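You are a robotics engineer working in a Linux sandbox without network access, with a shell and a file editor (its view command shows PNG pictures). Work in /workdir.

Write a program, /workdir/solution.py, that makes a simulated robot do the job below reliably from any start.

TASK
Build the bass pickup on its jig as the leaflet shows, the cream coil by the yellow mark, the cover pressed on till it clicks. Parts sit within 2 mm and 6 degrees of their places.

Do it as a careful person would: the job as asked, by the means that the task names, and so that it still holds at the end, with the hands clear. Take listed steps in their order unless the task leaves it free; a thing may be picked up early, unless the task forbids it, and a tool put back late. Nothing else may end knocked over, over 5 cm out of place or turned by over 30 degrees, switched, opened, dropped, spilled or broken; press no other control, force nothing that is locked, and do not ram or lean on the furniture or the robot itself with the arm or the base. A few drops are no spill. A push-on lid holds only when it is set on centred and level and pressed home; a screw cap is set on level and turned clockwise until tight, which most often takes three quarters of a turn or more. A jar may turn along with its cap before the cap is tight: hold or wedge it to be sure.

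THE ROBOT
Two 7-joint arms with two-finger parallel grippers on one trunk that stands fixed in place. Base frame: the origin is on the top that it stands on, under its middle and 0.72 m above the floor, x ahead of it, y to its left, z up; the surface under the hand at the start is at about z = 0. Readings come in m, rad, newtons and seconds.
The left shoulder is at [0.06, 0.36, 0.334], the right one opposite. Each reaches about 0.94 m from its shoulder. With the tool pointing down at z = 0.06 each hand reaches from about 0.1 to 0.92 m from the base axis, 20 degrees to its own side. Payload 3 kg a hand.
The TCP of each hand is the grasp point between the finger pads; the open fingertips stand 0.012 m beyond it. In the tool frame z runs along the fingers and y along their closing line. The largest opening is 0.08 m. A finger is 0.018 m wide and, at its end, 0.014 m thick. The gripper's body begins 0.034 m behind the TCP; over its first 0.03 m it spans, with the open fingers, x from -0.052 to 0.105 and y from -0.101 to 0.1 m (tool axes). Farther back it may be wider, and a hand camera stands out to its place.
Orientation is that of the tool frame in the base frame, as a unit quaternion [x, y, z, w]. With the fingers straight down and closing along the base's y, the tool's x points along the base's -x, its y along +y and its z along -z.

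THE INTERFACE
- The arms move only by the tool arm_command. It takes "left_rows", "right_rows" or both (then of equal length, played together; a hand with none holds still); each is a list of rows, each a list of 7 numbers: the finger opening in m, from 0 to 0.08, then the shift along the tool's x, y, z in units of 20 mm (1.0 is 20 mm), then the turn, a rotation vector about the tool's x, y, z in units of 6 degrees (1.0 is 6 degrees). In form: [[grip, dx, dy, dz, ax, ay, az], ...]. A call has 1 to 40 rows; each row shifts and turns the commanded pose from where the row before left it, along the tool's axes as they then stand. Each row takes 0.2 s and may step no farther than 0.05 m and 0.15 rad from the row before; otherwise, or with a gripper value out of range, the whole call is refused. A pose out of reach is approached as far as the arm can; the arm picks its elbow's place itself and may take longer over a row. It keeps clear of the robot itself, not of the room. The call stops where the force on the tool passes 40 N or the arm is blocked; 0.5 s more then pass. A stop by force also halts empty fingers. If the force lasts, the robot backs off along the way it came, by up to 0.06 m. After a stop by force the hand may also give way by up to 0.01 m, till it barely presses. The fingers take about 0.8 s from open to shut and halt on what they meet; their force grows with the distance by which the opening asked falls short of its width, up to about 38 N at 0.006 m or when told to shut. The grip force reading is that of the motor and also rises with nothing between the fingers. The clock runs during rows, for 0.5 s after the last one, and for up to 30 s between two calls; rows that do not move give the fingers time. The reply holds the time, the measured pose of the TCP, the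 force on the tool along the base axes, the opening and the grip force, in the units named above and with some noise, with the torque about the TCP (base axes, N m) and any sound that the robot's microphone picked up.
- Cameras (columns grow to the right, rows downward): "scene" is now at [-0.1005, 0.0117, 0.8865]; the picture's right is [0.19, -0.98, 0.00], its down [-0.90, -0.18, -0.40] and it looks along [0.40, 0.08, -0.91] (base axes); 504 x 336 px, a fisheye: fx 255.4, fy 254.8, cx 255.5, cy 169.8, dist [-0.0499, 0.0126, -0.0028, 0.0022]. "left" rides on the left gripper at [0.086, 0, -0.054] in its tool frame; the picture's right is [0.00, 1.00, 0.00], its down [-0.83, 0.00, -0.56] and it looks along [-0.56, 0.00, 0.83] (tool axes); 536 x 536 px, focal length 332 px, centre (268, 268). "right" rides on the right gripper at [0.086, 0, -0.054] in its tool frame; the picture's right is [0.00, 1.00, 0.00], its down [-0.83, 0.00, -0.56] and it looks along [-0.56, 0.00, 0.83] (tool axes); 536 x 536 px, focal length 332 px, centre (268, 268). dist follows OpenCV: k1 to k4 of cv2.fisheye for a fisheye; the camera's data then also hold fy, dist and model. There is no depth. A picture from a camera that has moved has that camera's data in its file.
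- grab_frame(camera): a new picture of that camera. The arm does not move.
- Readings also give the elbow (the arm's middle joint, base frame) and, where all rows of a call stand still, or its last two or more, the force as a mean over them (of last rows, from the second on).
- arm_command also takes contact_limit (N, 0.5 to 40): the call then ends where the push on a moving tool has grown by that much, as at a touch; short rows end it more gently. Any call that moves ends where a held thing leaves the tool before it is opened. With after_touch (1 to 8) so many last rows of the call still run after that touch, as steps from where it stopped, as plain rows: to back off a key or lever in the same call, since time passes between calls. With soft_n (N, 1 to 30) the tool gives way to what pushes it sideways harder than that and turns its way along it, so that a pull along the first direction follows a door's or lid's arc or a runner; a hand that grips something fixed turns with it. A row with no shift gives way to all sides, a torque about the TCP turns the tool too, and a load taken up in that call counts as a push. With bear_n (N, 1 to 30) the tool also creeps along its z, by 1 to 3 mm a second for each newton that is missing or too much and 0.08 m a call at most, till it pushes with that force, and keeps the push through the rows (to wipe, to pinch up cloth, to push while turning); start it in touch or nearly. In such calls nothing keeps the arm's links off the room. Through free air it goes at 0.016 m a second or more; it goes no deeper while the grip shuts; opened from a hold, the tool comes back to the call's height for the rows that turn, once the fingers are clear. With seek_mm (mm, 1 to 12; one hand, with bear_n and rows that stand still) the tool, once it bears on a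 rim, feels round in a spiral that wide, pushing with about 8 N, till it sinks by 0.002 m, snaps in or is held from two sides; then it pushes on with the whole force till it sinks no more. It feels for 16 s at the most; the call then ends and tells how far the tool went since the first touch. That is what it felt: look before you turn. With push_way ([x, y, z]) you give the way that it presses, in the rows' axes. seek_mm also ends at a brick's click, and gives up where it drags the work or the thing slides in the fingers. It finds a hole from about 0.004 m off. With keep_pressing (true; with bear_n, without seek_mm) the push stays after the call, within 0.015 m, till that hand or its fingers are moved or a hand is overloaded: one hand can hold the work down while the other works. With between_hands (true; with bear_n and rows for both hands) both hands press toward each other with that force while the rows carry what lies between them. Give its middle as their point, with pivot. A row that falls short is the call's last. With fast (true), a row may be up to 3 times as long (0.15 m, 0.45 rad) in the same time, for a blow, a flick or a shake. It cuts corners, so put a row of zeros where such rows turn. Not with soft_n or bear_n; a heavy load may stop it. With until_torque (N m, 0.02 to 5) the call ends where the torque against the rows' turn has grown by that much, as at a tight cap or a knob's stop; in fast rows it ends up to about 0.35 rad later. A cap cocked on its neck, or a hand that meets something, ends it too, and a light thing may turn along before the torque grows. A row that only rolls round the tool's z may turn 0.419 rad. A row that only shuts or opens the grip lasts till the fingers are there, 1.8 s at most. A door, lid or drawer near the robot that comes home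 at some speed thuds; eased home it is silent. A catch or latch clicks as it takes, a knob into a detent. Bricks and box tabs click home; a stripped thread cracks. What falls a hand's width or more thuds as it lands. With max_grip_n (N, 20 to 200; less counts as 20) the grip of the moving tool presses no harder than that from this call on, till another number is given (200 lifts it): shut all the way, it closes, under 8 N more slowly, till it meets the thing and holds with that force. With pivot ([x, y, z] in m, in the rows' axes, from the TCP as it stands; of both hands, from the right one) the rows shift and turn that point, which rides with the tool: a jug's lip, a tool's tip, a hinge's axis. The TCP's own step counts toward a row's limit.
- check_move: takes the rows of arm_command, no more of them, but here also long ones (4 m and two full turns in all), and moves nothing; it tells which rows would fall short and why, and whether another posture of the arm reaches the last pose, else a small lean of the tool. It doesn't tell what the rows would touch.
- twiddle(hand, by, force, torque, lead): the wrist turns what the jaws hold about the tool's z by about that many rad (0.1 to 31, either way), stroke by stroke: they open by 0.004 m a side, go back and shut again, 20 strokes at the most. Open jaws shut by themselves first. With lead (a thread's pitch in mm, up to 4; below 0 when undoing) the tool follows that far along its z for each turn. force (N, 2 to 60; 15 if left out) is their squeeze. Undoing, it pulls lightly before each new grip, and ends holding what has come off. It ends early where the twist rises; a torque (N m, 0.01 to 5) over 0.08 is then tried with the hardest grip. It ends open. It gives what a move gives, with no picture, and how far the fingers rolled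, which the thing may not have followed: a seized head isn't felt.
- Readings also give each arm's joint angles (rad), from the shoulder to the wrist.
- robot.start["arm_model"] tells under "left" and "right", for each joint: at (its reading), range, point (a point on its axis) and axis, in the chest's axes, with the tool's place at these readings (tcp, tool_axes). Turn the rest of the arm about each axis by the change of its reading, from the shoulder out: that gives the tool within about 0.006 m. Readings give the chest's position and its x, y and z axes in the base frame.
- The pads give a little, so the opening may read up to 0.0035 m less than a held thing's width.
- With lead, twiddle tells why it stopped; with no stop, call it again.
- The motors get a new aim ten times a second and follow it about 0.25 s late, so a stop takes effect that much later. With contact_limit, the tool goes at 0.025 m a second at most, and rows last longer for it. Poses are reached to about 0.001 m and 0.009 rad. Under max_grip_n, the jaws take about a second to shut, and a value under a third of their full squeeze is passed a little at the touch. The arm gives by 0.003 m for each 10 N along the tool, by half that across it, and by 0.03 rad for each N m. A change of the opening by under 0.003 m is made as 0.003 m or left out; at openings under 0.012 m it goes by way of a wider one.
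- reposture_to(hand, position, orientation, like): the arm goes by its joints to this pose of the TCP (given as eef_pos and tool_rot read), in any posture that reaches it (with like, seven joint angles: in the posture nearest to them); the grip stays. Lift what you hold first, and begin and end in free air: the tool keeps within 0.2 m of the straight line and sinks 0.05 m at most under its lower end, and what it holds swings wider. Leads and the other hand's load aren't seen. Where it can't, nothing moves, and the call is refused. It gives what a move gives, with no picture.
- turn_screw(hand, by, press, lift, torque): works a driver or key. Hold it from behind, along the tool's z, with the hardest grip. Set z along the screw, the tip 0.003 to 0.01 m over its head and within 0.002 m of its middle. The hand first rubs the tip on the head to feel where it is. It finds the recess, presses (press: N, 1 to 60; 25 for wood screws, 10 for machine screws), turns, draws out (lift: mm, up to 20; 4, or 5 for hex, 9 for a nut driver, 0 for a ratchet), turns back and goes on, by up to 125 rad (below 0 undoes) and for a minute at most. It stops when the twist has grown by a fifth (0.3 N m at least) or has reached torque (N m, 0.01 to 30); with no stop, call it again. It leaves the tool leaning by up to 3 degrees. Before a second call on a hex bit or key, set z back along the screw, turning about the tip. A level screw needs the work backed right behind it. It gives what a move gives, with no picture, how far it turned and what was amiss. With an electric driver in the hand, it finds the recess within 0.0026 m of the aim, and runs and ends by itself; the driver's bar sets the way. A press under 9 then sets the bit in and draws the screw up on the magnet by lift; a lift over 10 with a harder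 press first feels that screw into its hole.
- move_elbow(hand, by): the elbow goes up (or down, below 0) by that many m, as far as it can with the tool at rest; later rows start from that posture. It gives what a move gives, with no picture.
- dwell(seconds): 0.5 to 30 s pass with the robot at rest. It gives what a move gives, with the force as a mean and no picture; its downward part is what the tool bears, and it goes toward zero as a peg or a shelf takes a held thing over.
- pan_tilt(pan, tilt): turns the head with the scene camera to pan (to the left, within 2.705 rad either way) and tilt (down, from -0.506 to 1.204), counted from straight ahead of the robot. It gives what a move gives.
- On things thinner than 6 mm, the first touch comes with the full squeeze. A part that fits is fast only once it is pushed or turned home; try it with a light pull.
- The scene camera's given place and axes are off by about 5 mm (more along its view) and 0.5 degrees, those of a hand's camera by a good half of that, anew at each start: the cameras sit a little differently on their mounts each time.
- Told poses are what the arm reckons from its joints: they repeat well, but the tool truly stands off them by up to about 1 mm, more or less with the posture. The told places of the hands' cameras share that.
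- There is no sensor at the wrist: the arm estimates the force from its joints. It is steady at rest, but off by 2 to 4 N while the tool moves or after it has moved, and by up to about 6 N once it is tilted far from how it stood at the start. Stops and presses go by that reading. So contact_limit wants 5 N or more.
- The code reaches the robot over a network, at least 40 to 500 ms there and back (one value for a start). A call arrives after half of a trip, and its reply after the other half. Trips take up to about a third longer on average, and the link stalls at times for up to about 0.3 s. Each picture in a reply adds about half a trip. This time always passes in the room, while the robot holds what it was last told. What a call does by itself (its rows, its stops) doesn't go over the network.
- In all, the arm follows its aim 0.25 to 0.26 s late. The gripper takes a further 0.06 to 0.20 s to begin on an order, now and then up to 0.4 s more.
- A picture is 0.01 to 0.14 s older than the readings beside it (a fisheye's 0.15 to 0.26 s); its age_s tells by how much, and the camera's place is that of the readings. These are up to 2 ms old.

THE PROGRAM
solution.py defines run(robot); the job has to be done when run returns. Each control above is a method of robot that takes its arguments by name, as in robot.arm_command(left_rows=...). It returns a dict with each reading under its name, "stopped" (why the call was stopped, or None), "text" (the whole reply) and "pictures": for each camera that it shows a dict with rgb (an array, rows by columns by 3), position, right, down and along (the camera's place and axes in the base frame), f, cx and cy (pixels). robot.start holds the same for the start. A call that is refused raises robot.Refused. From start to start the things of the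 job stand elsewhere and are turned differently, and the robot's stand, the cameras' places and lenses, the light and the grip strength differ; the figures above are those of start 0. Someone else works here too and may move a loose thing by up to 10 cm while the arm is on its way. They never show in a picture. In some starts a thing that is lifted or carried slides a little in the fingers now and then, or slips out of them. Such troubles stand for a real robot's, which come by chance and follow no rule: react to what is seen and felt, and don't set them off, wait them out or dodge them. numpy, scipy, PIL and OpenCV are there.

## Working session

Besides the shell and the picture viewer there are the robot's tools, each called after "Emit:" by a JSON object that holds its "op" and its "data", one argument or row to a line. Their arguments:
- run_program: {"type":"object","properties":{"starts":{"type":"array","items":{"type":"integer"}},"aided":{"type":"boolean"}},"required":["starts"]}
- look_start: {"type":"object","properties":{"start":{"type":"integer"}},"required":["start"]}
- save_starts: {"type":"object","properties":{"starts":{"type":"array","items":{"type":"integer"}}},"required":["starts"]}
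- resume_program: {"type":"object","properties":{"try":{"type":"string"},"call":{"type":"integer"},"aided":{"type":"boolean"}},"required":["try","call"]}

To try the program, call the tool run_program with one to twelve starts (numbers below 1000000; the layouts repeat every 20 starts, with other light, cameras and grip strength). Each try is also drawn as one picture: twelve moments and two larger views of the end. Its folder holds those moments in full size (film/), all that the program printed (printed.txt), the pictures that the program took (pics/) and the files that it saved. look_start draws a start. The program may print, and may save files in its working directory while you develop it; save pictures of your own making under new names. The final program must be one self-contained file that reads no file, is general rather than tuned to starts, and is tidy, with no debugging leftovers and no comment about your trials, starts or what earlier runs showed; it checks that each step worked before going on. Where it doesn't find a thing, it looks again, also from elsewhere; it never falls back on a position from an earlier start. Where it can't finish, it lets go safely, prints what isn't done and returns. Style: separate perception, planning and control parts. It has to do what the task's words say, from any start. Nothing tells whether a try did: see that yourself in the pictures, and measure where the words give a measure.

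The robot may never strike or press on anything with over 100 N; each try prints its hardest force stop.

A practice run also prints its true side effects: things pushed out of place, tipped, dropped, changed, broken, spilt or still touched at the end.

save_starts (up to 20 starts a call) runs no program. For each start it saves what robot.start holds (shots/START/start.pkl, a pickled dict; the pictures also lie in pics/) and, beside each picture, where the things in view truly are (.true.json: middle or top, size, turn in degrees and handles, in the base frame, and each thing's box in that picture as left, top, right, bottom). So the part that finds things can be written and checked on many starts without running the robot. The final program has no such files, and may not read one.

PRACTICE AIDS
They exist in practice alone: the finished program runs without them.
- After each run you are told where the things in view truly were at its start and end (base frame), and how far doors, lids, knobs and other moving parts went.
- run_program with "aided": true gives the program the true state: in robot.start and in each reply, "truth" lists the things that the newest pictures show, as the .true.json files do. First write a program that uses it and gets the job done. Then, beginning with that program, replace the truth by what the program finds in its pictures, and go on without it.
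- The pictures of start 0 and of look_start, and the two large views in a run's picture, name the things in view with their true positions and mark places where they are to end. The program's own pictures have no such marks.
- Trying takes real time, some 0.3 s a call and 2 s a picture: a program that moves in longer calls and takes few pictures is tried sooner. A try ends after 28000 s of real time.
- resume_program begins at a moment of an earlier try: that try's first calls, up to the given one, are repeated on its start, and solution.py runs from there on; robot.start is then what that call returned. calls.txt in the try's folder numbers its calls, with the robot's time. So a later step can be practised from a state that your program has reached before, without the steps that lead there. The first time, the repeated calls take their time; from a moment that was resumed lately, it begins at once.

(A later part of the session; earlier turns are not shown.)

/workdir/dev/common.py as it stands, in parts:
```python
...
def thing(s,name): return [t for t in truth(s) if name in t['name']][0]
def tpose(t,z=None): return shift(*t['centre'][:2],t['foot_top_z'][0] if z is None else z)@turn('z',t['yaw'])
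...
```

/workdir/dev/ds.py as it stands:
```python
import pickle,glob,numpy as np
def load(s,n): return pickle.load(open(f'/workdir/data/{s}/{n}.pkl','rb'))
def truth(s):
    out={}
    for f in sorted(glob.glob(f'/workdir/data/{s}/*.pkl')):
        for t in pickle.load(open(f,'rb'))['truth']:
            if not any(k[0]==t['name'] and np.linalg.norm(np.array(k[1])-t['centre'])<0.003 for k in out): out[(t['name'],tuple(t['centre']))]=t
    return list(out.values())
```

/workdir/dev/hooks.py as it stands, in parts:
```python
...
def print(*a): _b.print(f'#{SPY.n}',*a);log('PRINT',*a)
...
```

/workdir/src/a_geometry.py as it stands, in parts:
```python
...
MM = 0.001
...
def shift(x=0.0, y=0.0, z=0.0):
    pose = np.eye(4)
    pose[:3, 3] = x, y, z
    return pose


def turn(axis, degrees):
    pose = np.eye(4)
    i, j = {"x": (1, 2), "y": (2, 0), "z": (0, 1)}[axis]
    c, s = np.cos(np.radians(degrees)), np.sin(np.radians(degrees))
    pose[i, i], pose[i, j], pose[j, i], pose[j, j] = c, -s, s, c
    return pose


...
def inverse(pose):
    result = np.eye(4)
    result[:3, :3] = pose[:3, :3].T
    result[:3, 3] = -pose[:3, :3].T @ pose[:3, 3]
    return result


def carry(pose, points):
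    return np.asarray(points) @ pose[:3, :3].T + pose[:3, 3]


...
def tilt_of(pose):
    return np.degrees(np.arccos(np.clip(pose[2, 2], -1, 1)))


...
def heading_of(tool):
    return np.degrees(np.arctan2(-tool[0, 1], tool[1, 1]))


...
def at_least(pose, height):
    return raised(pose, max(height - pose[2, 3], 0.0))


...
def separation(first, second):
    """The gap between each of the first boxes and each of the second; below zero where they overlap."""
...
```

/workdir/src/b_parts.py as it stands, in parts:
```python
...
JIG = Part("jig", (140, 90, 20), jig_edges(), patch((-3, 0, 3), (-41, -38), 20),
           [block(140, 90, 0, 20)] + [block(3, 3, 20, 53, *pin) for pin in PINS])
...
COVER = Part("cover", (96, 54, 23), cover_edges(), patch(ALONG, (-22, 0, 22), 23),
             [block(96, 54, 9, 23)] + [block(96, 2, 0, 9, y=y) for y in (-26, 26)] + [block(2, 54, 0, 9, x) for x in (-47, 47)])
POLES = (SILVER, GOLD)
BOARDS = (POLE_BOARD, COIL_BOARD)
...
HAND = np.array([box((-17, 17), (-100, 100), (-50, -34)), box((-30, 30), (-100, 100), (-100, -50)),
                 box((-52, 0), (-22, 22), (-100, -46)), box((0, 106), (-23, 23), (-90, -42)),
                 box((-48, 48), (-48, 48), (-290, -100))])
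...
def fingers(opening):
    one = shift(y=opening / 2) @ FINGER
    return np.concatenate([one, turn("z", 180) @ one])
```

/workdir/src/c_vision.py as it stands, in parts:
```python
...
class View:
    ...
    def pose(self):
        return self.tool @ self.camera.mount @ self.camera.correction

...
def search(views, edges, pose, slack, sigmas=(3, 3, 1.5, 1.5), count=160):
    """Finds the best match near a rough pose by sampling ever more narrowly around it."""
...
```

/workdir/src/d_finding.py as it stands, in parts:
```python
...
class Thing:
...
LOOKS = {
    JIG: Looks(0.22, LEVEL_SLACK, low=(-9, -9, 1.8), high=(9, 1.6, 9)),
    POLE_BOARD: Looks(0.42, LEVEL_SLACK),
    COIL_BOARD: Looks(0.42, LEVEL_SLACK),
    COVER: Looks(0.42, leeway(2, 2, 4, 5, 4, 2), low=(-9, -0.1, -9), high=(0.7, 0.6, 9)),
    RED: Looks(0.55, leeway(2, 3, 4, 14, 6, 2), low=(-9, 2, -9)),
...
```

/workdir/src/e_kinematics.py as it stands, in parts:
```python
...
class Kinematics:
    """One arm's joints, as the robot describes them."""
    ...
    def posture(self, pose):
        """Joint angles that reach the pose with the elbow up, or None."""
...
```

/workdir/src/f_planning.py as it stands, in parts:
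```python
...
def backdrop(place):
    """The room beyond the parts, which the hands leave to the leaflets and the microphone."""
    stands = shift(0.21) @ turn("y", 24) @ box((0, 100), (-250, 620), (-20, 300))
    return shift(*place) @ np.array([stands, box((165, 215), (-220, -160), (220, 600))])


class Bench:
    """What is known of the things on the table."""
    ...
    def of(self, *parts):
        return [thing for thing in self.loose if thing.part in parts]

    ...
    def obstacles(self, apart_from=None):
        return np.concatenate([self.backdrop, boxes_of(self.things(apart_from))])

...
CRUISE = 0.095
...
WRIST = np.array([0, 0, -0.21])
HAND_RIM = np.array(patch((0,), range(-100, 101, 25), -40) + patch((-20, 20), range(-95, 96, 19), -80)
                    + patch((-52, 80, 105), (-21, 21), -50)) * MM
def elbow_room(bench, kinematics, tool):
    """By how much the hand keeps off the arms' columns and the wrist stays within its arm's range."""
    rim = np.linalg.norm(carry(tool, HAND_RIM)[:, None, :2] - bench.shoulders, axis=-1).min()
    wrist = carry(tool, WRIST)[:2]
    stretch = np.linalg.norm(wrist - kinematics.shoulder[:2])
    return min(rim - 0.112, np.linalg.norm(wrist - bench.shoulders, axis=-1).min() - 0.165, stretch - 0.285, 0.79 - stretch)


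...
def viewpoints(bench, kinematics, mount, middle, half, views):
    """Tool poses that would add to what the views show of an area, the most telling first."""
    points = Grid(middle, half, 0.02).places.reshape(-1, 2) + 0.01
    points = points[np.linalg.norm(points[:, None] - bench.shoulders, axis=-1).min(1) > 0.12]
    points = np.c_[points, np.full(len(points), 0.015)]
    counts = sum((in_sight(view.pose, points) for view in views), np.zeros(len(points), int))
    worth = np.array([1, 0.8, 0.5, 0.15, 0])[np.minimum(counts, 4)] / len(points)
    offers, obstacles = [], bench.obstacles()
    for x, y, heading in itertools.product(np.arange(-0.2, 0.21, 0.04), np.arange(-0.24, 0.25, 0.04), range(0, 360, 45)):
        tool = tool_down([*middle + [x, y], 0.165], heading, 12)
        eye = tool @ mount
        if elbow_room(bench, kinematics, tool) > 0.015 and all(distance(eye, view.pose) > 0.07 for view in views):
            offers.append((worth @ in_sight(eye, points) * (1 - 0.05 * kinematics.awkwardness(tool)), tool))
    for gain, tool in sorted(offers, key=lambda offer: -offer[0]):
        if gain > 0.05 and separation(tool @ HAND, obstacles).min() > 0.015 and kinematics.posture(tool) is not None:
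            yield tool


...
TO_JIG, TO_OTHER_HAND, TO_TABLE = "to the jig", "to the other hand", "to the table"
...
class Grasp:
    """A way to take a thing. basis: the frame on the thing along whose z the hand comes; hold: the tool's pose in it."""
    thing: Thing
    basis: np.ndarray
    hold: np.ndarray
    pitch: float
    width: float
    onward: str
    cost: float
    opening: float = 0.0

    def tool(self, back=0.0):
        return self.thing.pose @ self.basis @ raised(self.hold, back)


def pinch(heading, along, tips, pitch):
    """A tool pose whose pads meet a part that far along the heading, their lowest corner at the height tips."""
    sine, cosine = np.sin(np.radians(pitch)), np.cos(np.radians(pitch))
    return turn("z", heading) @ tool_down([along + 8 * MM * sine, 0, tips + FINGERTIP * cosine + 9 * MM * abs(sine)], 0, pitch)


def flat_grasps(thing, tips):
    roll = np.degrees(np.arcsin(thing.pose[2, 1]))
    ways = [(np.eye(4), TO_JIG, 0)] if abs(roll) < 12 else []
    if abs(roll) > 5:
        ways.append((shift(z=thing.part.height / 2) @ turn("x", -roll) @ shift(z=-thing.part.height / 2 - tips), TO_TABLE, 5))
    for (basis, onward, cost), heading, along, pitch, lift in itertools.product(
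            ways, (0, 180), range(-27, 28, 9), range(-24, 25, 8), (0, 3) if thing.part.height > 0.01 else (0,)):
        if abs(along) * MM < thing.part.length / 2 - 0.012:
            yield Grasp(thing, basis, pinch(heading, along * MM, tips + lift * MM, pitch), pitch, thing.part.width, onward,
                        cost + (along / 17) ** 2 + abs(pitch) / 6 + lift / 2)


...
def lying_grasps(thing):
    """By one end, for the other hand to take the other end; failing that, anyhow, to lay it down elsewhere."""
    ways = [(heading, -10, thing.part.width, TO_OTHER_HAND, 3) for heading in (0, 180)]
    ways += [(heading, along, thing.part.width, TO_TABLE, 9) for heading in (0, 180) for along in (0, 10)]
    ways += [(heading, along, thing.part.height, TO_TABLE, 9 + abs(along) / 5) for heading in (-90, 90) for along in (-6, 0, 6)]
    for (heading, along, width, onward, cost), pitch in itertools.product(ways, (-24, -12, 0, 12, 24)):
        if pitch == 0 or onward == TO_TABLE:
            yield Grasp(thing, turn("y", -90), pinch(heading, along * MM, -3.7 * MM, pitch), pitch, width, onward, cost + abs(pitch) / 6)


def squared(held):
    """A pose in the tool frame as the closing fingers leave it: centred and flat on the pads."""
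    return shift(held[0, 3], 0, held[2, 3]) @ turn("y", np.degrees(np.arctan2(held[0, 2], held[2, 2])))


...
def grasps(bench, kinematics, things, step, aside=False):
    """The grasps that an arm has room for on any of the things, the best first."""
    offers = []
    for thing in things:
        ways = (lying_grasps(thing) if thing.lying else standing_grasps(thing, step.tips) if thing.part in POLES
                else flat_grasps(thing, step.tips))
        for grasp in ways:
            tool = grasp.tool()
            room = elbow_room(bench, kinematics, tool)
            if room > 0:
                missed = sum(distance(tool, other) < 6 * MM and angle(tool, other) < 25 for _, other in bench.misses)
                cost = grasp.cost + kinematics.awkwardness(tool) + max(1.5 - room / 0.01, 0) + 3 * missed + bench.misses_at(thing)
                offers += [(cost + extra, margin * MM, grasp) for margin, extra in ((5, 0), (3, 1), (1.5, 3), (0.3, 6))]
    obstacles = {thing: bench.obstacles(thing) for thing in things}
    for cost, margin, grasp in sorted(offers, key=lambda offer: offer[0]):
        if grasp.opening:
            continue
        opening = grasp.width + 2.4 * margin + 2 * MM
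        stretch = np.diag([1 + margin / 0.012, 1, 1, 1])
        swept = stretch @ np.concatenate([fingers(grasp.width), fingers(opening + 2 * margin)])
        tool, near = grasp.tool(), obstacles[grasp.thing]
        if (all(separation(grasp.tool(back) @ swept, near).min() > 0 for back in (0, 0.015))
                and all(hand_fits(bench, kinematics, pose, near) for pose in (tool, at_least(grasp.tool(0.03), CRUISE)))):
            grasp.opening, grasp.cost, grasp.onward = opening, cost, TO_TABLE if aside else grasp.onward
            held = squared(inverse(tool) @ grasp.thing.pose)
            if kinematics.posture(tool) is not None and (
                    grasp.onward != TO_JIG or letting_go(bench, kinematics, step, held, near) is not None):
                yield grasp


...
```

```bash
            raise Setback(f"the {self.arm.side} arm found no way")

    @staticmethod
    def gateway(arm):
        """Two poses on an arm's way in from the side."""
        inward = arm.kinematics.inward
        return tool_down([0.385, -0.36 * inward, 0.12], 0), tool_down([0.29, -0.125 * inward, 0.12], 50 * inward)

    def park(self, arm):
        arm.reposture(arm.kinematics.forward(PARKED)[0], PARKED)
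        arm.parked = True

    def leave(self):
        outer, inner = self.gateway(self.arm)
        self.go(inner)
        self.arm.reposture(outer)
        self.park(self.arm)

    def enter(self, arm):
        for pose in self.gateway(arm):
            arm.reposture(pose)
        arm.parked = False

    def use(self, arm):
        """Makes an arm the working one."""
        if arm is not self.arm:
            self.leave()
            self.arm = arm
            if arm.parked:
                self.enter(arm)
        own = self.jig_seen_by.get(arm)
        if own is not None and mismatch(own, self.bench.jig.pose) < 3 * MM:
            self.bench.jig.pose = own
        else:
            self.measure_jig()

    # ---------------------------------------------------------------- looking

    def look_at_jig(self, view=None):
        """A view without the parts that hide the jig."""
        view, held = view or self.arm.look(), self.arm.held
        hiding = self.bench.fitted + ([Thing(held.part, view.tool @ held.pose)] if held else [])
        return view.without([part_box for thing in hiding for part_box in thing.boxes])

    def look_over(self, middle, half):
        """Takes views of an area until it is well covered."""
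        arm, views = self.arm, []
        if not arm.held:
            arm.opening = WIDE_OPEN
        while len(views) < 6 and any(map(self.reach, itertools.islice(
                viewpoints(self.bench, arm.kinematics, arm.camera.mount, middle, half, views), 12))):
            views.append(arm.look())
            yield views[-1]

    def find_jig(self, place):
        for middle in (place, *tiles_around(place)):
            for view in itertools.chain([self.arm.look()], self.look_over(middle, TILE)):
                jig = find_part([view], JIG, middle, TILE, [], [])
                if jig:
                    return jig
        raise Setback("the jig is nowhere to be seen")

    def measure_jig(self):
        """Measures the jig from several sides. The first time, that also calibrates the hand's camera."""
        arm, bench, camera = self.arm, self.bench, self.arm.camera
        sides = [(-50, 8), (0, 18), (0, 0)] if camera.calibrated else [(-90, 0), (0, 18), (90, 0), (0, 0)]
        for _ in range(4):
            views = [self.look_at_jig() for side in sides if self.reach(facing_jig(bench, arm.kinematics, *side))]
            if len(views) < 2:
                raise Setback(f"the jig is out of the {arm.side} arm's reach")
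            if camera.calibrated:
                pose = match(views, JIG, bench.jig.pose, LEVEL_SLACK).pose
            else:
                pose = calibrate(camera, views, JIG.edges, shift(z=-bench.jig.pose[2, 3]) @ bench.jig.pose, leeway(5, 5, 0.3, 0, 0, 3))
            if min(agreement([view], JIG.edges, pose) for view in views) > 0.3:
                if not camera.calibrated:
                    camera.grey, camera.calibrated = tint_at(views, carry(pose, JIG_GREY)), True
                self.jig_seen_by[arm] = bench.jig.pose = pose
                return
            if not camera.calibrated:
                camera.correction = np.eye(4)
            bench.jig = self.find_jig(bench.jig.place)
        raise Setback("the jig could not be measured")

    def jig_in_place(self, view):
        """Whether a view shows the jig where it is believed to be. A slight creep is followed."""
        believed = self.bench.jig.pose
        seen = match([self.look_at_jig(view)], JIG, believed, leeway(1, 1, 0, 0, 0, 0.7))
        if seen.score < 0.2 or mismatch(believed, seen.pose) > 1.3 * MM:
            return False
        self.jig_seen_by[self.arm] = self.bench.jig.pose = believed @ nudge(0.3 * step_of(inverse(believed) @ seen.pose))
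        return True

    def survey(self, middle, half=TILE):
        if abs(middle[1]) > 0.1:
            self.use(self.right if middle[1] > 0 else self.left)
        views = list(self.look_over(middle, half))
        if views:
            self.bench.take_stock(views, middle, half)

    def locate(self, part):
        """The loose things of a kind. If none is known, it looks where one was last and then farther afield."""
        bench = self.bench
        place = bench.last_seen.get(part, bench.jig.place)
        for middle, half in [(place, 0.75 * TILE), *((middle, TILE) for middle in tiles_around(place))]:
            if not bench.of(part):
                self.survey(middle, half)
        if not bench.of(part):
            raise Setback(f"no {part.name} is to be seen")
        return bench.of(part)

    # ---------------------------------------------------------------- taking and passing

    def approach(self, things, step, aside=False):
        """Brings the arm that has the best grasp over one of the things, and gives that grasp or None."""
        def best_cost(arm):
            best = next(grasps(self.bench, arm.kinematics, things, step, aside), None)
            return best.cost + 2 * (arm is not self.arm) if best else np.inf

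        costs = {arm: best_cost(arm) for arm in (self.left, self.right)}
        for arm in sorted((arm for arm in costs if costs[arm] < np.inf), key=costs.get):
            self.use(arm)
            self.rise()
            for grasp in itertools.islice(grasps(self.bench, arm.kinematics, things, step, aside), 30):
                arm.opening = grasp.opening
                if self.reach(at_least(grasp.tool(0.03), max(CRUISE, grasp.tool(0.07)[2, 3])), grasp.tool(0.03), grasp.tool()):
                    return grasp
        return None

    def miss(self, grasp, why):
        """Notes a grasp that came to nothing, and takes a fresh look at the place."""
        self.bench.misses.append((grasp.thing.place, grasp.tool()))
        self.bench.forget(grasp.thing)
        self.rise()
        self.survey(grasp.thing.place, 0.75 * TILE)
        raise Setback(f"the {grasp.thing.part.name} {why}")

    def take(self, grasp):
        """Closes in on a thing with two looks at it, grips it and lifts it."""
        arm, thing, views = self.arm, grasp.thing, []
        for back in (0.03, 0.0):
            views.append(arm.look())
            seen = second_look(views, thing)
            if seen:
                thing.pose = seen.pose
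            elif not self.bench.misses_at(thing):
                self.miss(grasp, "is not where it was")
            if arm.feel(grasp.tool(back), stride=0.005 if back else 0.003) > 2.5 * MM:
                self.miss(grasp, "has something in the fingers' way")
        arm.grip(0.0)
        excess = arm.gap - grasp.width
        if not -3.5 * MM < excess < (1.5 if thing.part in POLES else 6) * MM:
            arm.grip(max(grasp.opening, arm.gap + 4 * MM))
            self.miss(grasp, "did not come between the fingers")
        if excess > 0.5 * MM:
            grasp.onward = TO_TABLE
        held = inverse(arm.pose) @ thing.pose
        arm.held, self.grasp = Thing(thing.part, held if grasp.onward == TO_TABLE else squared(held)), grasp
        self.bench.forget(thing)
        arm.move(grasp.tool(0.01), grasp.tool(0.03), at_least(grasp.tool(0.03), CRUISE), stride=0.02)

    def lay_down(self):
        """Puts what the hand holds on a free spot of the table."""
        arm, held = self.arm, self.arm.held
        for spot in itertools.islice(free_spots(self.bench, arm.kinematics, held, self.grasp.pitch), 20):
            if self.reach(raised(spot, 0.045), spot):
                arm.feel(raised(spot, -MM), stride=0.003)
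                arm.aim = arm.pose
                laid = Thing(held.part, arm.pose @ held.pose)
                arm.grip(arm.gap + 0.012)
                self.bench.last_seen[held.part] = laid.place
                self.rise()
                return laid
        raise Setback("there is no free spot on the table")

    def hand_over(self, step):
        """Passes a pole piece that is held across to the other hand, which takes it by its free end."""
        giver, taker = self.arm, self.other
        meeting = tool_down([*HUB, 0.125], 90 * giver.kinematics.inward)
        self.go(meeting)
        try:
            giver.move(*glide(giver.kinematics, giver.aim, meeting @ turn("y", -45)))
            self.enter(taker)
            pole = Thing(step.part, giver.pose @ shift(*giver.held.pose[:3, 3]) @ turn("y", -90) @ turn("z", 180))
            grasp = Grasp(pole, np.eye(4), pinch(0, 0, 2.5 * MM, 0), 0, step.part.width, TO_JIG, 0)
            taker.opening, views = 0.024, []
            for back in (0.045, 0.018):
                taker.move(*glide(taker.kinematics, taker.aim, grasp.tool(back)))
                views.append(taker.look())
            pole.pose = match(views, step.part, pole.pose, leeway(1.5, 1.5, 1.5, 0, 0, 0)).pose
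            giver.move(giver.aim)
            if taker.feel(grasp.tool(), stride=0.002) > 3 * MM:
                raise Setback("the hands did not meet")
            taker.grip(0.0)
            if not -3.5 * MM < taker.gap - grasp.width < MM:
                taker.grip(0.024)
                raise Setback("the other hand got no hold")
            giver.grip(0.02)
            taker.held, self.grasp = Thing(step.part, squared(inverse(taker.pose) @ pole.pose)), grasp
        finally:
            self.part_hands(*((giver, taker) if taker.held else (taker, giver)))

    def part_hands(self, leaving, staying):
        """After a meeting of the hands, parks one arm and sets the other one upright."""
        if not leaving.parked:
            self.arm = leaving
            leaving.move(leaving.aim @ shift(z=-0.04), stride=0.02)
            leaving.move(*glide(leaving.kinematics, leaving.aim, self.gateway(leaving)[1]))
            self.leave()
        self.arm = staying
        staying.move(*glide(staying.kinematics, staying.aim, tool_down(staying.aim[:3, 3], heading_of(staying.aim))))
        self.use(staying)

    def make_room(self, things):
        """Takes the nearest other part away from things that the hands can't get at."""
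        def nearness(other):
            return min(separation(other.boxes, thing.boxes).min() for thing in things)

        steps = {step.part: step for step in leaflet()}
        for other in sorted((other for other in self.bench.of(*steps) if other not in things), key=nearness)[:3]:
            grasp = self.approach([other], steps[other.part], aside=True)
            if grasp:
                return grasp
        raise Setback(f"the hands can't get at the {things[0].part.name}")

    def fetch(self, step):
        """Gets a step's part into the working hand, ready for the jig. It may have to be laid elsewhere first."""
        for _ in range(4):
            things = self.locate(step.part)
            grasp = self.approach(things, step) or self.approach(things, step, aside=True) or self.make_room(things)
            self.take(grasp)
            if grasp.onward == TO_OTHER_HAND:
                self.hand_over(step)
            if grasp.onward != TO_TABLE:
                return
            self.survey(self.lay_down().place, 0.45 * TILE)
        raise Setback(f"the {step.part.name} won't come to hand")

    # ---------------------------------------------------------------- building

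    def seat_pose(self, step):
        """The tool pose for letting go, and the pose above it in which the part clears the pins."""
        arm = self.arm
        goal = letting_go(self.bench, arm.kinematics, step, arm.held.pose, self.bench.obstacles())
        if goal is None:
            raise Setback(f"the {step.part.name} can't go on the jig as it is held")
        return goal, raised(goal, PIN_TIPS + 0.01 - lowest(goal @ arm.held.boxes))

    def insert(self, step):
        """Lines the held part up by sight, lowers it by touch and lets it go."""
        arm = self.arm
        for attempt in range(4):
            self.go(self.seat_pose(step)[1])
            view = arm.look()
            arm.held = in_hand(view, arm.held)
            if not self.jig_in_place(view):
                self.measure_jig()
                self.go(self.seat_pose(step)[1])
            goal, above = self.seat_pose(step)
            arm.move(above)
            short = arm.feel(goal, stride=0.002)
            if short > 2 * MM and (attempt or step.part in POLES):
                arm.follow([arm.aim] * 3, bear_n=TOUCH, seek_mm=3)
                arm.aim = arm.pose
                short = arm.feel(raised(arm.aim, goal[2, 3] - arm.aim[2, 3]), stride=0.002)
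            if short < 2 * MM:
                arm.grip(step.release)
                self.rise()
                return
        raise Setback(f"the {step.part.name} won't go down to its seat")

    def inspect(self, step):
        """A step's part as it shows near its seat, posed in the seat's frame, or None."""
        arm, views = self.arm, []
        self.rise()
        arm.opening = WIDE_OPEN
        for side in [(0, 0)] if step.part in POLES else [(0, 0), (-60, 0)]:
            self.go(facing_jig(self.bench, arm.kinematics, *side))
            views.append(arm.look())
        if not self.jig_in_place(views[0]):
            self.measure_jig()
            views = [arm.look()]
        seat = self.bench.jig.pose @ step.seat
        seen = on_seat(views, step.part, seat)
        return seen and Thing(step.part, inverse(seat) @ seen.pose, seen.score)

    def over_part(self, step, along=0.0):
        """The tool pose with the fingertips on top of a seated part."""
        top = self.bench.jig.pose @ step.seat @ shift(along, 0, corners_of(step.part.boxes[0])[:, 2].max() + FINGERTIP)
        return tool_down(top[:3, 3], heading_of(facing_jig(self.bench, self.arm.kinematics, 0, 0)))

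    def seated(self, step):
        """Whether a step's part sits in its place. One that stands proud is nudged down."""
        for _ in range(2):
            seen = self.inspect(step)
            if not seen or np.linalg.norm(seen.place) > 2 * MM:
                return False
            if seen.pose[2, 3] < 1.5 * MM and angle(seen.pose, np.eye(4)) < 3:
                return True
            top = self.over_part(step, -0.1 * step.seat[0, 3])
            self.arm.grip(0.0)
            self.go(raised(top, 0.02))
            if self.arm.feel(top, stride=0.002) < 1.2 * MM and step.part in POLES:
                return True
        return False

    def fit(self, step):
        """Carries out one step of the leaflet, starting over after every setback."""
        for attempt in range(ATTEMPTS):
            try:
                if self.arm.held:
                    self.survey(self.lay_down().place, 0.45 * TILE)
                self.fetch(step)
                self.insert(step)
                if self.seated(step):
                    return
                print(f"The {step.part.name} is not on its seat.")
                self.survey(self.bench.jig.place, 0.75 * TILE)
            except Slipped as slip:
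                print(f"Setback: {slip}.")
                if np.linalg.norm(slip.thing.place - self.bench.jig.place) < 0.08 and self.seated(step):
                    return
                self.bench.last_seen[slip.thing.part] = slip.thing.place
                self.survey(slip.thing.place, 0.75 * TILE)
            except Setback as setback:
                print(f"Setback: {setback}.")
        raise Setback(f"the {step.part.name} could not be fitted")

    def press_cover(self, step):
        """Presses on the cover, to both sides of the pole pieces, ever harder until it clicks."""
        arm = self.arm
        for along in (0.0, -0.019, 0.019):
            top = self.over_part(step, along)
            arm.opening = 0.036
            self.go(raised(top, 0.012))
            arm.feel(raised(top, -MM), stride=MM)
            while "snap" not in arm.text and arm.force[2] < 33 and arm.aim[2, 3] > top[2, 3] - 0.014:
                arm.follow([raised(arm.aim, -MM)] * 3)
            if "snap" in arm.text:
                return
        raise Setback("the cover did not click")

    def begin(self):
        """Parks the right arm, finds the jig and takes stock on both sides of it."""
        self.right.move(shift(y=-0.1) @ self.right.aim)
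        self.park(self.right)
        self.left.move(shift(-0.08, 0.06) @ self.left.aim)
        self.left.reposture(tool_down([*HUB + [-0.01, 0.05], 0.24], 0, 15))
        self.bench.jig = self.find_jig(HUB)
        self.bench.backdrop = backdrop(self.bench.jig.place)
        self.measure_jig()
        for side in (-1, 1):
            self.survey(self.bench.jig.place + [0, 0.24 * side])

    def build(self, steps):
        self.begin()
        for step in steps:
            self.fit(step)
            if step.part is COVER:
                self.press_cover(step)
            self.bench.done.append(step)

    def finish(self):
        """Leaves the hands empty and clear of the work."""
        if self.arm.held:
            self.lay_down()
        self.arm.move(at_least(self.arm.aim, 0.15), stride=0.02)


def run(robot):
    job, steps = Job(robot), leaflet()
    for stage in (lambda: job.build(steps), job.finish):
        try:
            stage()
        except (Setback, robot.Refused) as trouble:
            print(f"Stopped: {trouble}.")
    missing = [step.part.name for step in steps if step not in job.bench.done]
    print("Not done: " + ", ".join(missing) + "." if missing else "The pickup is built.")
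E
cat > dev/hooks.py <<'E'
import builtins as _b
def print(*a): _b.print(f'#{SPY.n}',*a);log('PRINT',*a)
def _truth_near(part,pose):
    T=[t for t in (SPY.truth or []) if part.name in t['name']]
    if not T: return ''
    c=carry(pose,[0,0,0 if part in POLES else part.height/2]) if part is not JIG else carry(pose,[0,0,.0265])
    t=min(T,key=lambda t:np.linalg.norm(c-t['centre']))
    return f"err {((c-t['centre'])*1000).round(1)} yaw {wrap(yaw_of(pose)-t['yaw'],180) if part not in POLES else 0:.1f} tilt {tilt_of(pose):.1f}/{t['tilt']}"
def _d(t): return t and f"{t.part.name} {(t.pose[:3,3]*1000).round(1)} s{t.score:.2f} {_truth_near(t.part,t.pose)}"
def _wrap(owner,name,before=None,after=None):
    f=owner[name] if isinstance(owner,dict) else getattr(owner,name)
    def g(*a,**k):
        if before: before(*a,**k)
        r=f(*a,**k)
        if after: after(r,*a,**k)
        return r
    if isinstance(owner,dict): owner[name]=g
    else: setattr(owner,name,g)
_G=globals();_last={}
_wrap(_G,'match',after=lambda r,*a:_last.update(prev=_last.get('m'),m=r))
_wrap(Job,'fit',before=lambda s,st:log('=====',st.part.name,st.seat[:3,3]*1000))
_wrap(Job,'take',before=lambda s,g:log('GRASP',s.arm.side,_d(g.thing),g.onward,'cost',round(g.cost,1),'open',round(g.opening*1000,1),'pitch',g.pitch,'hold',(g.hold[:3,3]*1000).round(),'head',round(heading_of(g.tool()))))
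_wrap(Job,'measure_jig',after=lambda r,s:log('JIG',s.arm.side,_d(s.bench.jig),fmt(s.arm.camera.correction)))
_wrap(Job,'survey',before=lambda s,*a:log('SURVEY',a))
_wrap(Job,'hand_over',before=lambda s,*a:log('HANDOVER'))
_wrap(Job,'lay_down',before=lambda s,*a:log('LAYDOWN'))
_wrap(Job,'jig_in_place',before=lambda s,v:_last.update(j=s.bench.jig.pose),after=lambda r,s,v:log('JIGCHECK',r,round(_last['m'].score,2),fmt(inverse(_last['j'])@_last['m'].pose)[[0,1,5]],_truth_near(JIG,s.bench.jig.pose)))
_wrap(Bench,'take_stock',after=lambda r,s,*a:log('STOCK',*[f"{t.part.name[:6]}{(t.pose[:3,3]*1000).round().astype(int).tolist()}t{tilt_of(t.pose):.0f}s{t.score:.2f}" for t in s.loose]))
_wrap(_G,'second_look',after=lambda r,v,t:log('SECOND',bool(r),round(agreement(v[-1:],t.part.edges,_last['m'].pose),2),fmt(inverse(t.pose)@_last['m'].pose),_truth_near(t.part,_last['m'].pose)))
_wrap(_G,'in_hand',after=lambda r,v,t:log('INHAND',round(_last['prev'].score,2),round(_last['m'].score,2),fmt(inverse(t.pose)@r.pose),'slid',fmt(inverse(v.tool@t.pose)@_last['m'].pose),_truth_near(t.part,v.tool@r.pose)))
_wrap(_G,'on_seat',after=lambda r,v,p,seat:log('SEAT',p.name,r and (round(r.score,2),fmt(inverse(seat)@r.pose)),tint_at(v,carry(seat,p.spots)).round(2),_truth_near(p,seat)))
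E
echo 'run=spied(run)' > dev/full.py
cat > dev/b.sh <<'E'
#!/bin/sh
cd /workdir && python dev/build.py dev/spy.py dev/hooks.py ${1:-dev/full.py}
E
chmod +x dev/b.sh
python - <<'E'
p='/workdir/src/a_geometry.py';s=open(p).read()
i=s.index('def plumbed');j=s.index('def box(')
s=s[:i]+s[j:]
s=s.replace('''def tool_down(''','''def mismatch(a, b):
    """How far apart two poses put a point that lies 40 mm from their origin."""
    return np.hypot(distance(a, b), 0.04 * np.radians(angle(a, b)))


def tool_down(''')
open(p,'w').write(s)
p='/workdir/dev/spy.py';s=open(p).read()
s=s.replace("'left joints','right joints','stopped'","'left joints','right joints','stopped'")
open(p,'w').write(s)
E
dev/b.sh; wc solution.py
cd dev; cat > t22.py <<'E'
from t18 import *
import common
for s in range(20):
    st=pickle.load(open(f'/workdir/shots/{s}/start.pkl','rb'));K={k:Kinematics(st,k) for k in('left','right')}
    J=np.array(thing(s,'jig')['centre'][:2]);cr,cl=greycam(s,'right'),greycam(s,'left')
    B=Bench([k.shoulder for k in K.values()]);B.jig=Thing(JIG,tpose(thing(s,'jig'),0));B.backdrop=backdrop(J)
    f=f'/tmp/bench{s}.pkl';P={p.name:p for p in(*LOOKS,*POLES)}
    try: B.loose=[Thing(P[n],p,c) for n,p,c in pickle.load(open(f,'rb'))]
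    except FileNotFoundError:
        B.take_stock([view(s,n,cl) for n in('p0','p1','p3','p4','p5')],J-[0,.24],TILE);B.take_stock([view(s,n,cr) for n in('c0','c1','c2')],J+[0,.24],TILE)
        pickle.dump([(t.part.name,t.pose,t.score) for t in B.loose],open(f,'wb'))
    out=[len(B.loose)];cur='right';t0=time.time()
    for step in leaflet():
        for aside in(False,True):
            G={k:next(grasps(B,K[k],B.of(step.part),step,aside),None) for k in K};G={k:g for k,g in G.items() if g}
            if G: break
        if not G: out.append('NONE'+str((B.of(step.part)[0].place*1000).round()));B.forget(B.of(step.part)[0]);B.done.append(step);continue
        cur=min(G,key=lambda k:G[k].cost+2*(k!=cur));g=G[cur]
        out.append(f"{cur[0]}{g.cost:.0f}"+({TO_JIG:'',TO_TABLE:'T',TO_OTHER_HAND:'H'}[g.onward])+(f"(p{g.pitch},a{np.linalg.norm(g.hold[:2,3])*1000:.0f},o{(g.opening-g.width)*1000:.0f})" if g.cost>2.5 else ''))
        B.forget(g.thing);B.done.append(step)
    print(s,*out,round(time.time()-t0),flush=True)
E
python t22.py
```

```text
 1696  9413 80886 solution.py
0 15 r2 r0 r1 r0 r0 r0 l0 l5H(p0,a10,o14) l0 l0 l0 l0 l0 1
1 15 r1 r0 r0 r0 l0 l0 l2 l4H(p0,a10,o14) l0 l0 l0 l0 l1 2
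2 15 r1 r0 r1 r1 r0 r0 l0 l2 l0 l0 l0 l3H(p0,a10,o14) l1 1
3 15 r0 r0 r1 r1 l0 l0 l0 l2 l0 l0 l0 l0 l1 1
4 15 NONE[264. 375.] r0 r2 r5(p8,a19,o14) r0 r0 l0 l0 l0 l0 l0 l0 l1 1
5 15 NONE[263. 375.] r0 r1 r0 r0 r0 l0 l1 l0 l0 l0 l11T(p0,a10,o14) l2 1
6 15 r3(p0,a18,o14) r0 NONE[401. 321.] r1 r0 r0 l0 l1 l0 l0 l0 l0 l0 2
7 15 NONE[264. 375.] r0 r1 r5(p8,a19,o14) r0 l0 l0 l4H(p0,a10,o14) l0 l0 l0 l0 l1 1
8 15 r5(p-8,a26,o14) r0 l1 l0 l0 l0 l0 l1 l0 l0 l0 l0 l1 1
9 15 r4(p-8,a19,o14) r0 r2 r0 r0 r0 l0 l4H(p0,a10,o14) l0 l0 l0 l0 l2 1
10 15 r1 r0 r1 r0 r0 r1 l0 l0 l0 l0 l0 l0 l1 2
11 15 r4(p-8,a19,o14) r0 r0 r0 r0 l0 l1 l5(p-24,a3,o14) l0 l0 l0 l0 l1 1
12 15 r0 r0 r1 r0 r0 r0 l0 l0 l0 l0 l0 l0 l0 1
13 15 r0 r0 r0 r2 r0 r0 l1 l3(p0,a4,o14) l0 l0 l0 l0 l1 1
14 15 NONE[264. 376.] r0 l16T(p-8,a28,o3) l3(p0,a0,o9) l0 l0 l0 l4H(p0,a10,o14) l0 l0 l4H(p0,a10,o14) l11T(p0,a10,o14) l0 1
15 15 r0 r0 r0 r1 r2 l0 l0 l1 l0 l0 l0 l1 l1 1
16 15 r8(p-24,a30,o14) r0 r0 r1 r0 r0 l0 NONE[ 135. -241.] l0 l0 l0 l2 l2 1
17 15 r1 r0 r1 r0 r0 l0 l0 l3H(p0,a10,o14) l0 l0 l0 l17T(p0,a0,o3) NONE[ 225. -304.] 1
18 15 r0 r0 r0 r1 r0 r2 l3(p-12,a2,o14) NONE[ 202. -374.] l0 l0 l0 l0 l1 1
19 15 NONE[264. 361.] r0 r0 r7T(p0,a9,o14) r0 r0 l0 l0 l0 l0 l0 l0 l6(p24,a21,o14) 2
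```

```bash
cd /workdir/dev; cat > t23.py <<'E'
from common import *
import re
D=pickle.load(open('/workdir/runs/011_start12/keep.pkl','rb'))
print(D[0][2][:600])
R=[]
for side,P,txt in D:
    m=re.search(r'rows? (\d+)',txt)
    if not m: continue
    k=int(m.group(1))-1
    if k<1: continue
    base=np.array([.06,.36 if side=='right' else -.36])
    pts=carry(P[k-1],HAND_RIM);d=np.linalg.norm(pts[:,:2]-base,axis=1);i=d.argmin()
    R.append((d[i]*1000,*HAND_RIM[i]*1000,pts[i,2]*1000,np.degrees(np.arctan2(abs(pts[i,1])-.36,pts[i,0]-.06)),np.linalg.norm(carry(P[k-1],WRIST)[:2]-base)*1000,tilt_of(P[k-1])))
R=np.array(R);print(len(R));R=R[np.abs(R[:,2])>90]
for lo in range(40,240,20):
    r=R[(R[:,4]>=lo)&(R[:,4]<lo+20)];r=r[np.argsort(r[:,5])];print(lo,' '.join(f'{a[5]:.0f}:{a[0]:.0f}' for a in r))
E
python t23.py
```

```text
left hand would fall short: row 17, 18, 19, 20, 21, 22, 23, 24, 25, 26, 27, 28, 29, 30, 31 (row 17: the arm would meet the robot's body; short by 0.004 m and 0.0 rad; no clear posture reaches the last pose from here)
272
40 -57:111
60 -53:106 -49:106 -25:110 -21:110 16:114
80 -103:108 -99:100 -78:105 -57:107 -57:105 -56:104 -48:117 -38:111 -28:111 -20:105 1:104 1:108
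100 -90:103 -87:109 -83:103 -82:104 -77:101 -75:111 -67:111 -56:106 -53:104 -53:103 -52:111 -44:116 -43:107 -42:109 -39:106 -37:106 -36:105 -31:104 -28:112 -20:120 -18:105 -12:109 -11:108 16:103 20:99
120 -109:105 -90:102 -86:108 -85:102 -85:109 -72:103 -64:123 -64:111 -58:110 -53:106 -52:106 -48:103 -45:114 -44:104 -37:104 -35:109 -34:106 -33:105 -33:105 -29:106 -22:107 -19:109 -15:108 -12:112 -9:109 -2:107 1:110 3:151
140 -100:98 -88:106 -67:105 -66:108 -62:111 -57:104 -53:106 -53:107 -51:103 -48:142 -37:102 -32:105 -31:75 -31:102 -26:108 -26:107 -21:105 3:107 19:100 34:98
160 -108:112 -108:98 -97:89 -89:101 -87:104 -78:104 -71:107 -66:105 -63:68 -60:106 -58:106 -55:75 -53:106 -45:107 -42:102 -41:107 -38:100 -26:106 -25:103 -24:105 -15:100 -9:153 -9:105 -7:102 -5:108 23:92
180 -108:94 -99:99 -99:105 -83:103 -79:101 -77:99 -76:100 -68:105 -67:104 -63:73 -61:148 -59:99 -46:101 -29:105 -27:129 -27:98 -24:78 -20:92 -19:110 -18:70 -16:101 0:95 4:95 8:101
200 -108:102 -96:80 -96:76 -77:82 -62:73 -52:72 -47:72 -47:84 -38:71 -37:73 -34:73 -31:81 -30:132 -30:79 -22:84 -18:77 -18:77 0:72 0:77 3:90 24:84
220 
```

```bash
cd /workdir && python - <<'E'
p='src/f_planning.py';s=open(p).read()
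s=s.replace("rim - 0.112,","rim - 0.101,").replace(".min() - 0.165, stretch - 0.285, 0.79 - stretch)",".min() - 0.15, stretch - 0.28, 0.8 - stretch)")
s=s.replace("max(1.5 - room / 0.01, 0)","8 * max(1 - room / 0.016, 0) ** 2")
s=s.replace('''    ways = [(np.eye(4), TO_JIG, 0)] if abs(roll) < 12 else []
    if abs(roll) > 5:
        ways.append((shift(z=thing.part.height / 2) @ turn("x", -roll) @ shift(z=-thing.part.height / 2 - tips), TO_TABLE, 5))
    for (basis, onward, cost), heading, along, pitch, lift in itertools.product(
            ways, (0, 180), range(-27, 28, 9), range(-24, 25, 8), (0, 3) if thing.part.height > 0.01 else (0,)):
        if abs(along) * MM < thing.part.length / 2 - 0.012:
''','''    middle = shift(z=thing.part.height / 2)
    ways = [(np.eye(4), TO_JIG, 0)] if abs(roll) < 12 else []
    if abs(roll) > 5:
        ways += [(middle @ turn("x", -share * roll) @ inverse(middle), TO_TABLE, 3 + 4 * share) for share in (0.5, 1)]
    for (basis, onward, cost), heading, along, pitch, lift in itertools.product(
            ways, (0, 180), range(-27, 28, 9), range(-24, 25, 8), (0, 2, 4, 7)):
        if abs(along) * MM < thing.part.length / 2 - 0.012 and tips + lift * MM < thing.part.height - 3.9 * MM:
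''')
s=s.replace("elbow_room(bench, kinematics, tool) > 0.015 and all","elbow_room(bench, kinematics, tool) > 0.03 and all")
open(p,'w').write(s)
E
cd dev; python t22.py
```

```text
0 15 r1 r0 r1 r0 r0 r0 l0 l4H(p0,a10,o14) l0 l0 l0 l0 l0 1
1 15 r1 r0 r0 r0 l0 l0 l1 l4H(p0,a10,o14) l0 l0 l0 l0 l1 1
2 15 r0 r0 r1 r1 r0 r0 l0 l1 l0 l0 l0 l3H(p0,a10,o14) l1 1
3 15 r0 r0 r1 r1 l0 l0 l0 l1 l0 l0 l0 l0 l1 1
4 15 r4(p0,a9,o14) r0 r2 r3(p0,a0,o14) r0 r0 l0 l0 l0 l0 l0 l0 l1 1
5 15 r4(p0,a18,o14) r0 r1 r0 r0 r0 l0 l1 l0 l0 l0 l11T(p0,a10,o14) l2 1
6 15 r2 r0 r6T(p0,a9,o14) r1 r0 r0 r2 r3(p12,a2,o14) r0 r0 l0 l0 l0 1
7 15 r3(p0,a9,o14) r0 r1 r3(p0,a0,o14) r0 l0 l0 l4H(p0,a10,o14) l0 l0 l0 l0 l1 1
8 15 r2 r0 l1 l0 l0 l0 l0 l1 l0 l0 l0 l0 l1 1
9 15 r2 r0 r2 r0 r0 r0 l0 l4H(p0,a10,o14) l0 l0 l0 l0 l2 1
10 15 r0 r0 r1 r0 r0 r1 l0 l0 l0 l0 l0 l0 l1 1
11 15 r3(p-8,a19,o14) r0 r0 r0 r0 l0 l1 l3(p-12,a2,o14) l0 l0 l0 l0 l1 1
12 15 r0 r0 r1 r0 r0 r0 l0 l0 l0 l0 l0 l0 l0 1
13 15 r0 r0 r0 r2 r0 r0 l0 l2 l0 l0 l0 l0 l1 1
14 15 r3(p0,a9,o14) r0 r5T(p0,a9,o14) r4(p0,a0,o9) r0 r0 l0 l4H(p0,a10,o14) l0 l0 l4H(p0,a10,o14) l11T(p0,a10,o14) l0 1
15 15 r0 r0 r0 r1 r2 l0 l0 l0 l0 l0 l0 l0 l1 1
16 15 r7(p-24,a30,o14) r0 r0 r1 r0 r0 l0 NONE[ 135. -241.] l0 l0 l0 l1 l1 1
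17 15 r0 r0 r1 r0 r0 l0 l0 l3H(p0,a10,o14) l0 l0 l0 l11H(p0,a10,o6) NONE[ 225. -304.] 2
18 15 r0 r0 r0 r1 r0 r2 l2 l8(p-12,a6,o9) l0 l0 l0 l0 l1 1
19 15 r4(p0,a18,o14) r0 r0 r5T(p0,a0,o14) r0 r0 l0 l0 l0 l0 l0 l0 l5(p24,a12,o14) 2
```

```bash
cd /workdir/dev; cat > t24.py <<'E'
from t18 import *
def bench_of(s):
    st=pickle.load(open(f'/workdir/shots/{s}/start.pkl','rb'));K={k:Kinematics(st,k) for k in('left','right')}
    J=np.array(thing(s,'jig')['centre'][:2])
    B=Bench([k.shoulder for k in K.values()]);B.jig=Thing(JIG,tpose(thing(s,'jig'),0));B.backdrop=backdrop(J)
    P={p.name:p for p in(*LOOKS,*POLES)};B.loose=[Thing(P[n],p,c) for n,p,c in pickle.load(open(f'/tmp/bench{s}.pkl','rb'))]
    return B,K
if __name__=='__main__':
  for s in (17,16):
    B,K=bench_of(s);k=K['left']
    t=B.of(COVER)[0] if s==17 else [t for t in B.loose if t.lying][0]
    if s==17: B.loose=B.of(COVER,*BOARDS)
    print(t.pose)
    G=list(flat_grasps(t,.008) if s==17 else lying_grasps(t));G.sort(key=lambda g:-elbow_room(B,k,g.tool()));ob=B.obstacles(t)
    for g in G[:6]: print(g.pitch,round(heading_of(g.tool())),(g.hold[:3,3]*1000).round(),round(elbow_room(B,k,g.tool())*1000,1),(separation(g.tool()@HAND,ob).min(1)*1000).round(),(separation(g.tool()@fingers(g.width+.004),ob).min()*1000).round(1),k.posture(g.tool()),round(elbow_room(B,k,at_least(g.tool(.03),CRUISE))*1000,1))
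E
python t24.py
```

```text
[[-0.5  -0.87  0.    0.23]
 [ 0.87 -0.5   0.   -0.3 ]
 [-0.    0.    1.    0.01]
 [ 0.    0.    0.    1.  ]]
-24 120 [-30.   0.  30.] 4.2 [ 54.  63.  72.  33. 109.] 15.0 None 4.2
24 -60 [-30.   0.  30.] 4.2 [ 54.  63.  59.  68. 109.] 15.0 None 4.2
-24 120 [-30.   0.  27.] 4.2 [ 51.  60.  69.  30. 106.] 12.0 None 4.2
24 -60 [-30.   0.  27.] 4.2 [ 51.  60.  56.  65. 106.] 12.0 None 4.2
-24 120 [-30.   0.  25.] 4.2 [ 49.  58.  67.  28. 104.] 10.0 None 4.2
24 -60 [-30.   0.  25.] 4.2 [ 49.  58.  54.  63. 104.] 10.0 None 4.2
[[ 0.    0.    1.    0.14]
 [ 0.    1.   -0.   -0.24]
 [-1.    0.    0.    0.  ]
 [ 0.    0.    0.    1.  ]]
-24 -90 [-0.  9. 11.] 13.7 [15. 19. 38.  3. 63.] -5.1 [ 1.31  0.7   0.14  2.22  0.1  -0.19 -0.28] 13.7
-24 -90 [-0.  3. 11.] 8.4 [13. 19. 36.  3. 60.] -5.1 [ 1.32  0.7   0.13  2.2   0.1  -0.17 -0.27] 8.4
-24 -90 [ 0. -3. 11.] 3.3 [10. 21. 33.  3. 58.] -5.1 [ 1.33  0.71  0.13  2.18  0.1  -0.16 -0.27] 3.3
-12 -90 [-0.  8. 10.] 0.8 [16. 27. 33. 14. 73.] -5.1 [ 1.41  0.67  0.03  2.13  0.05  0.14 -0.18] 0.8
24 0 [13.  0. 11.] -2.1 [ 9. 18.  7. 23. 57.] 1.1 [1.2  0.75 0.16 1.85 0.47 0.71 0.94] -2.1
-12 -90 [-0.  2. 10.] -4.2 [15. 27. 32. 13. 73.] -5.1 [ 1.41  0.68  0.03  2.1   0.05  0.15 -0.18] -4.2
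```

```bash
cd /workdir && python - <<'E'
p='src/f_planning.py';s=open(p).read()
s=s.replace("range(-27, 28, 9), range(-24, 25, 8)","range(-36, 37, 9), range(-24, 25, 8)").replace("thing.part.length / 2 - 0.012 and","thing.part.length / 2 - 0.0075 and")
i=s.index('    ways = [(heading, -10,');j=s.index('def squared')
s=s[:i]+'''    across, lengthwise = thing.part.width, thing.part.height
    ways = [(0, -10, across, across, TO_OTHER_HAND, 3)]
    ways += [(0, along, across, across, TO_TABLE, 9) for along in (-10, 0, 10)]
    ways += [(skew, 0, across, 17 * MM, TO_TABLE, 11) for skew in (-20, 20)]
    ways += [(90, along, lengthwise, lengthwise, TO_TABLE, 9 + abs(along) / 5) for along in (-6, 0, 6)]
    for (skew, along, width, span, onward, cost), heading, pitch in itertools.product(ways, (0, 180), range(-24, 33, 8)):
        if abs(pitch) <= 8 or onward == TO_TABLE:
            yield Grasp(thing, turn("y", -90), pinch(heading + skew, along * MM, -3.7 * MM, pitch), pitch, width, onward,
                        cost + abs(pitch) / 6, span - width)


'''+s[j:]
s=s.replace('''    cost: float
    opening: float = 0.0''','''    cost: float
    slant: float = 0.0
    opening: float = 0.0''')
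s=s.replace("opening = grasp.width + 2.4 * margin + 2 * MM","opening = grasp.width + grasp.slant + 2.4 * margin + 2 * MM")
open(p,'w').write(s)
p='src/h_task.py';s=open(p).read()
s=s.replace('''            pole = Thing(step.part, giver.pose @ shift(*giver.held.pose[:3, 3]) @ turn("y", -90) @ turn("z", 180))
            grasp = Grasp(pole, np.eye(4), pinch(0, 0, 2.5 * MM, 0), 0, step.part.width, TO_JIG, 0)
''','''            pitch = -self.grasp.pitch
            pole = Thing(step.part, giver.pose @ shift(*giver.held.pose[:3, 3]) @ turn("y", pitch - 90) @ turn("z", 180))
            grasp = Grasp(pole, np.eye(4), pinch(0, 0, 2.5 * MM, pitch), pitch, step.part.width, TO_JIG, 0)
''')
open(p,'w').write(s)
E
cd dev; python t22.py | grep -E "^(5|14|16|17|19) "; ./b.sh
```

```text
5 15 r4(p0,a18,o14) r0 r1 r0 r0 r0 l0 l1 l0 l0 l0 l4H(p8,a9,o14) l2 1
14 15 r3(p0,a9,o14) r0 r5T(p0,a9,o14) r4(p0,a0,o9) r0 r0 l0 l4H(p0,a10,o14) l0 l0 l4H(p0,a10,o14) l4H(p8,a9,o14) l0 1
16 15 r7(p-24,a30,o14) r0 r0 r1 r0 r0 l0 NONE[ 135. -241.] l0 l0 l0 l1 l1 1
17 15 r0 r0 r1 r0 r0 l0 l0 l3H(p0,a10,o14) l0 l0 l0 l9H(p8,a9,o6) l11(p16,a38,o14) 1
19 15 r4(p0,a18,o14) r0 r0 r5T(p0,a0,o14) r0 r0 l0 l0 l0 l0 l0 l0 l5(p24,a12,o14) 2
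```

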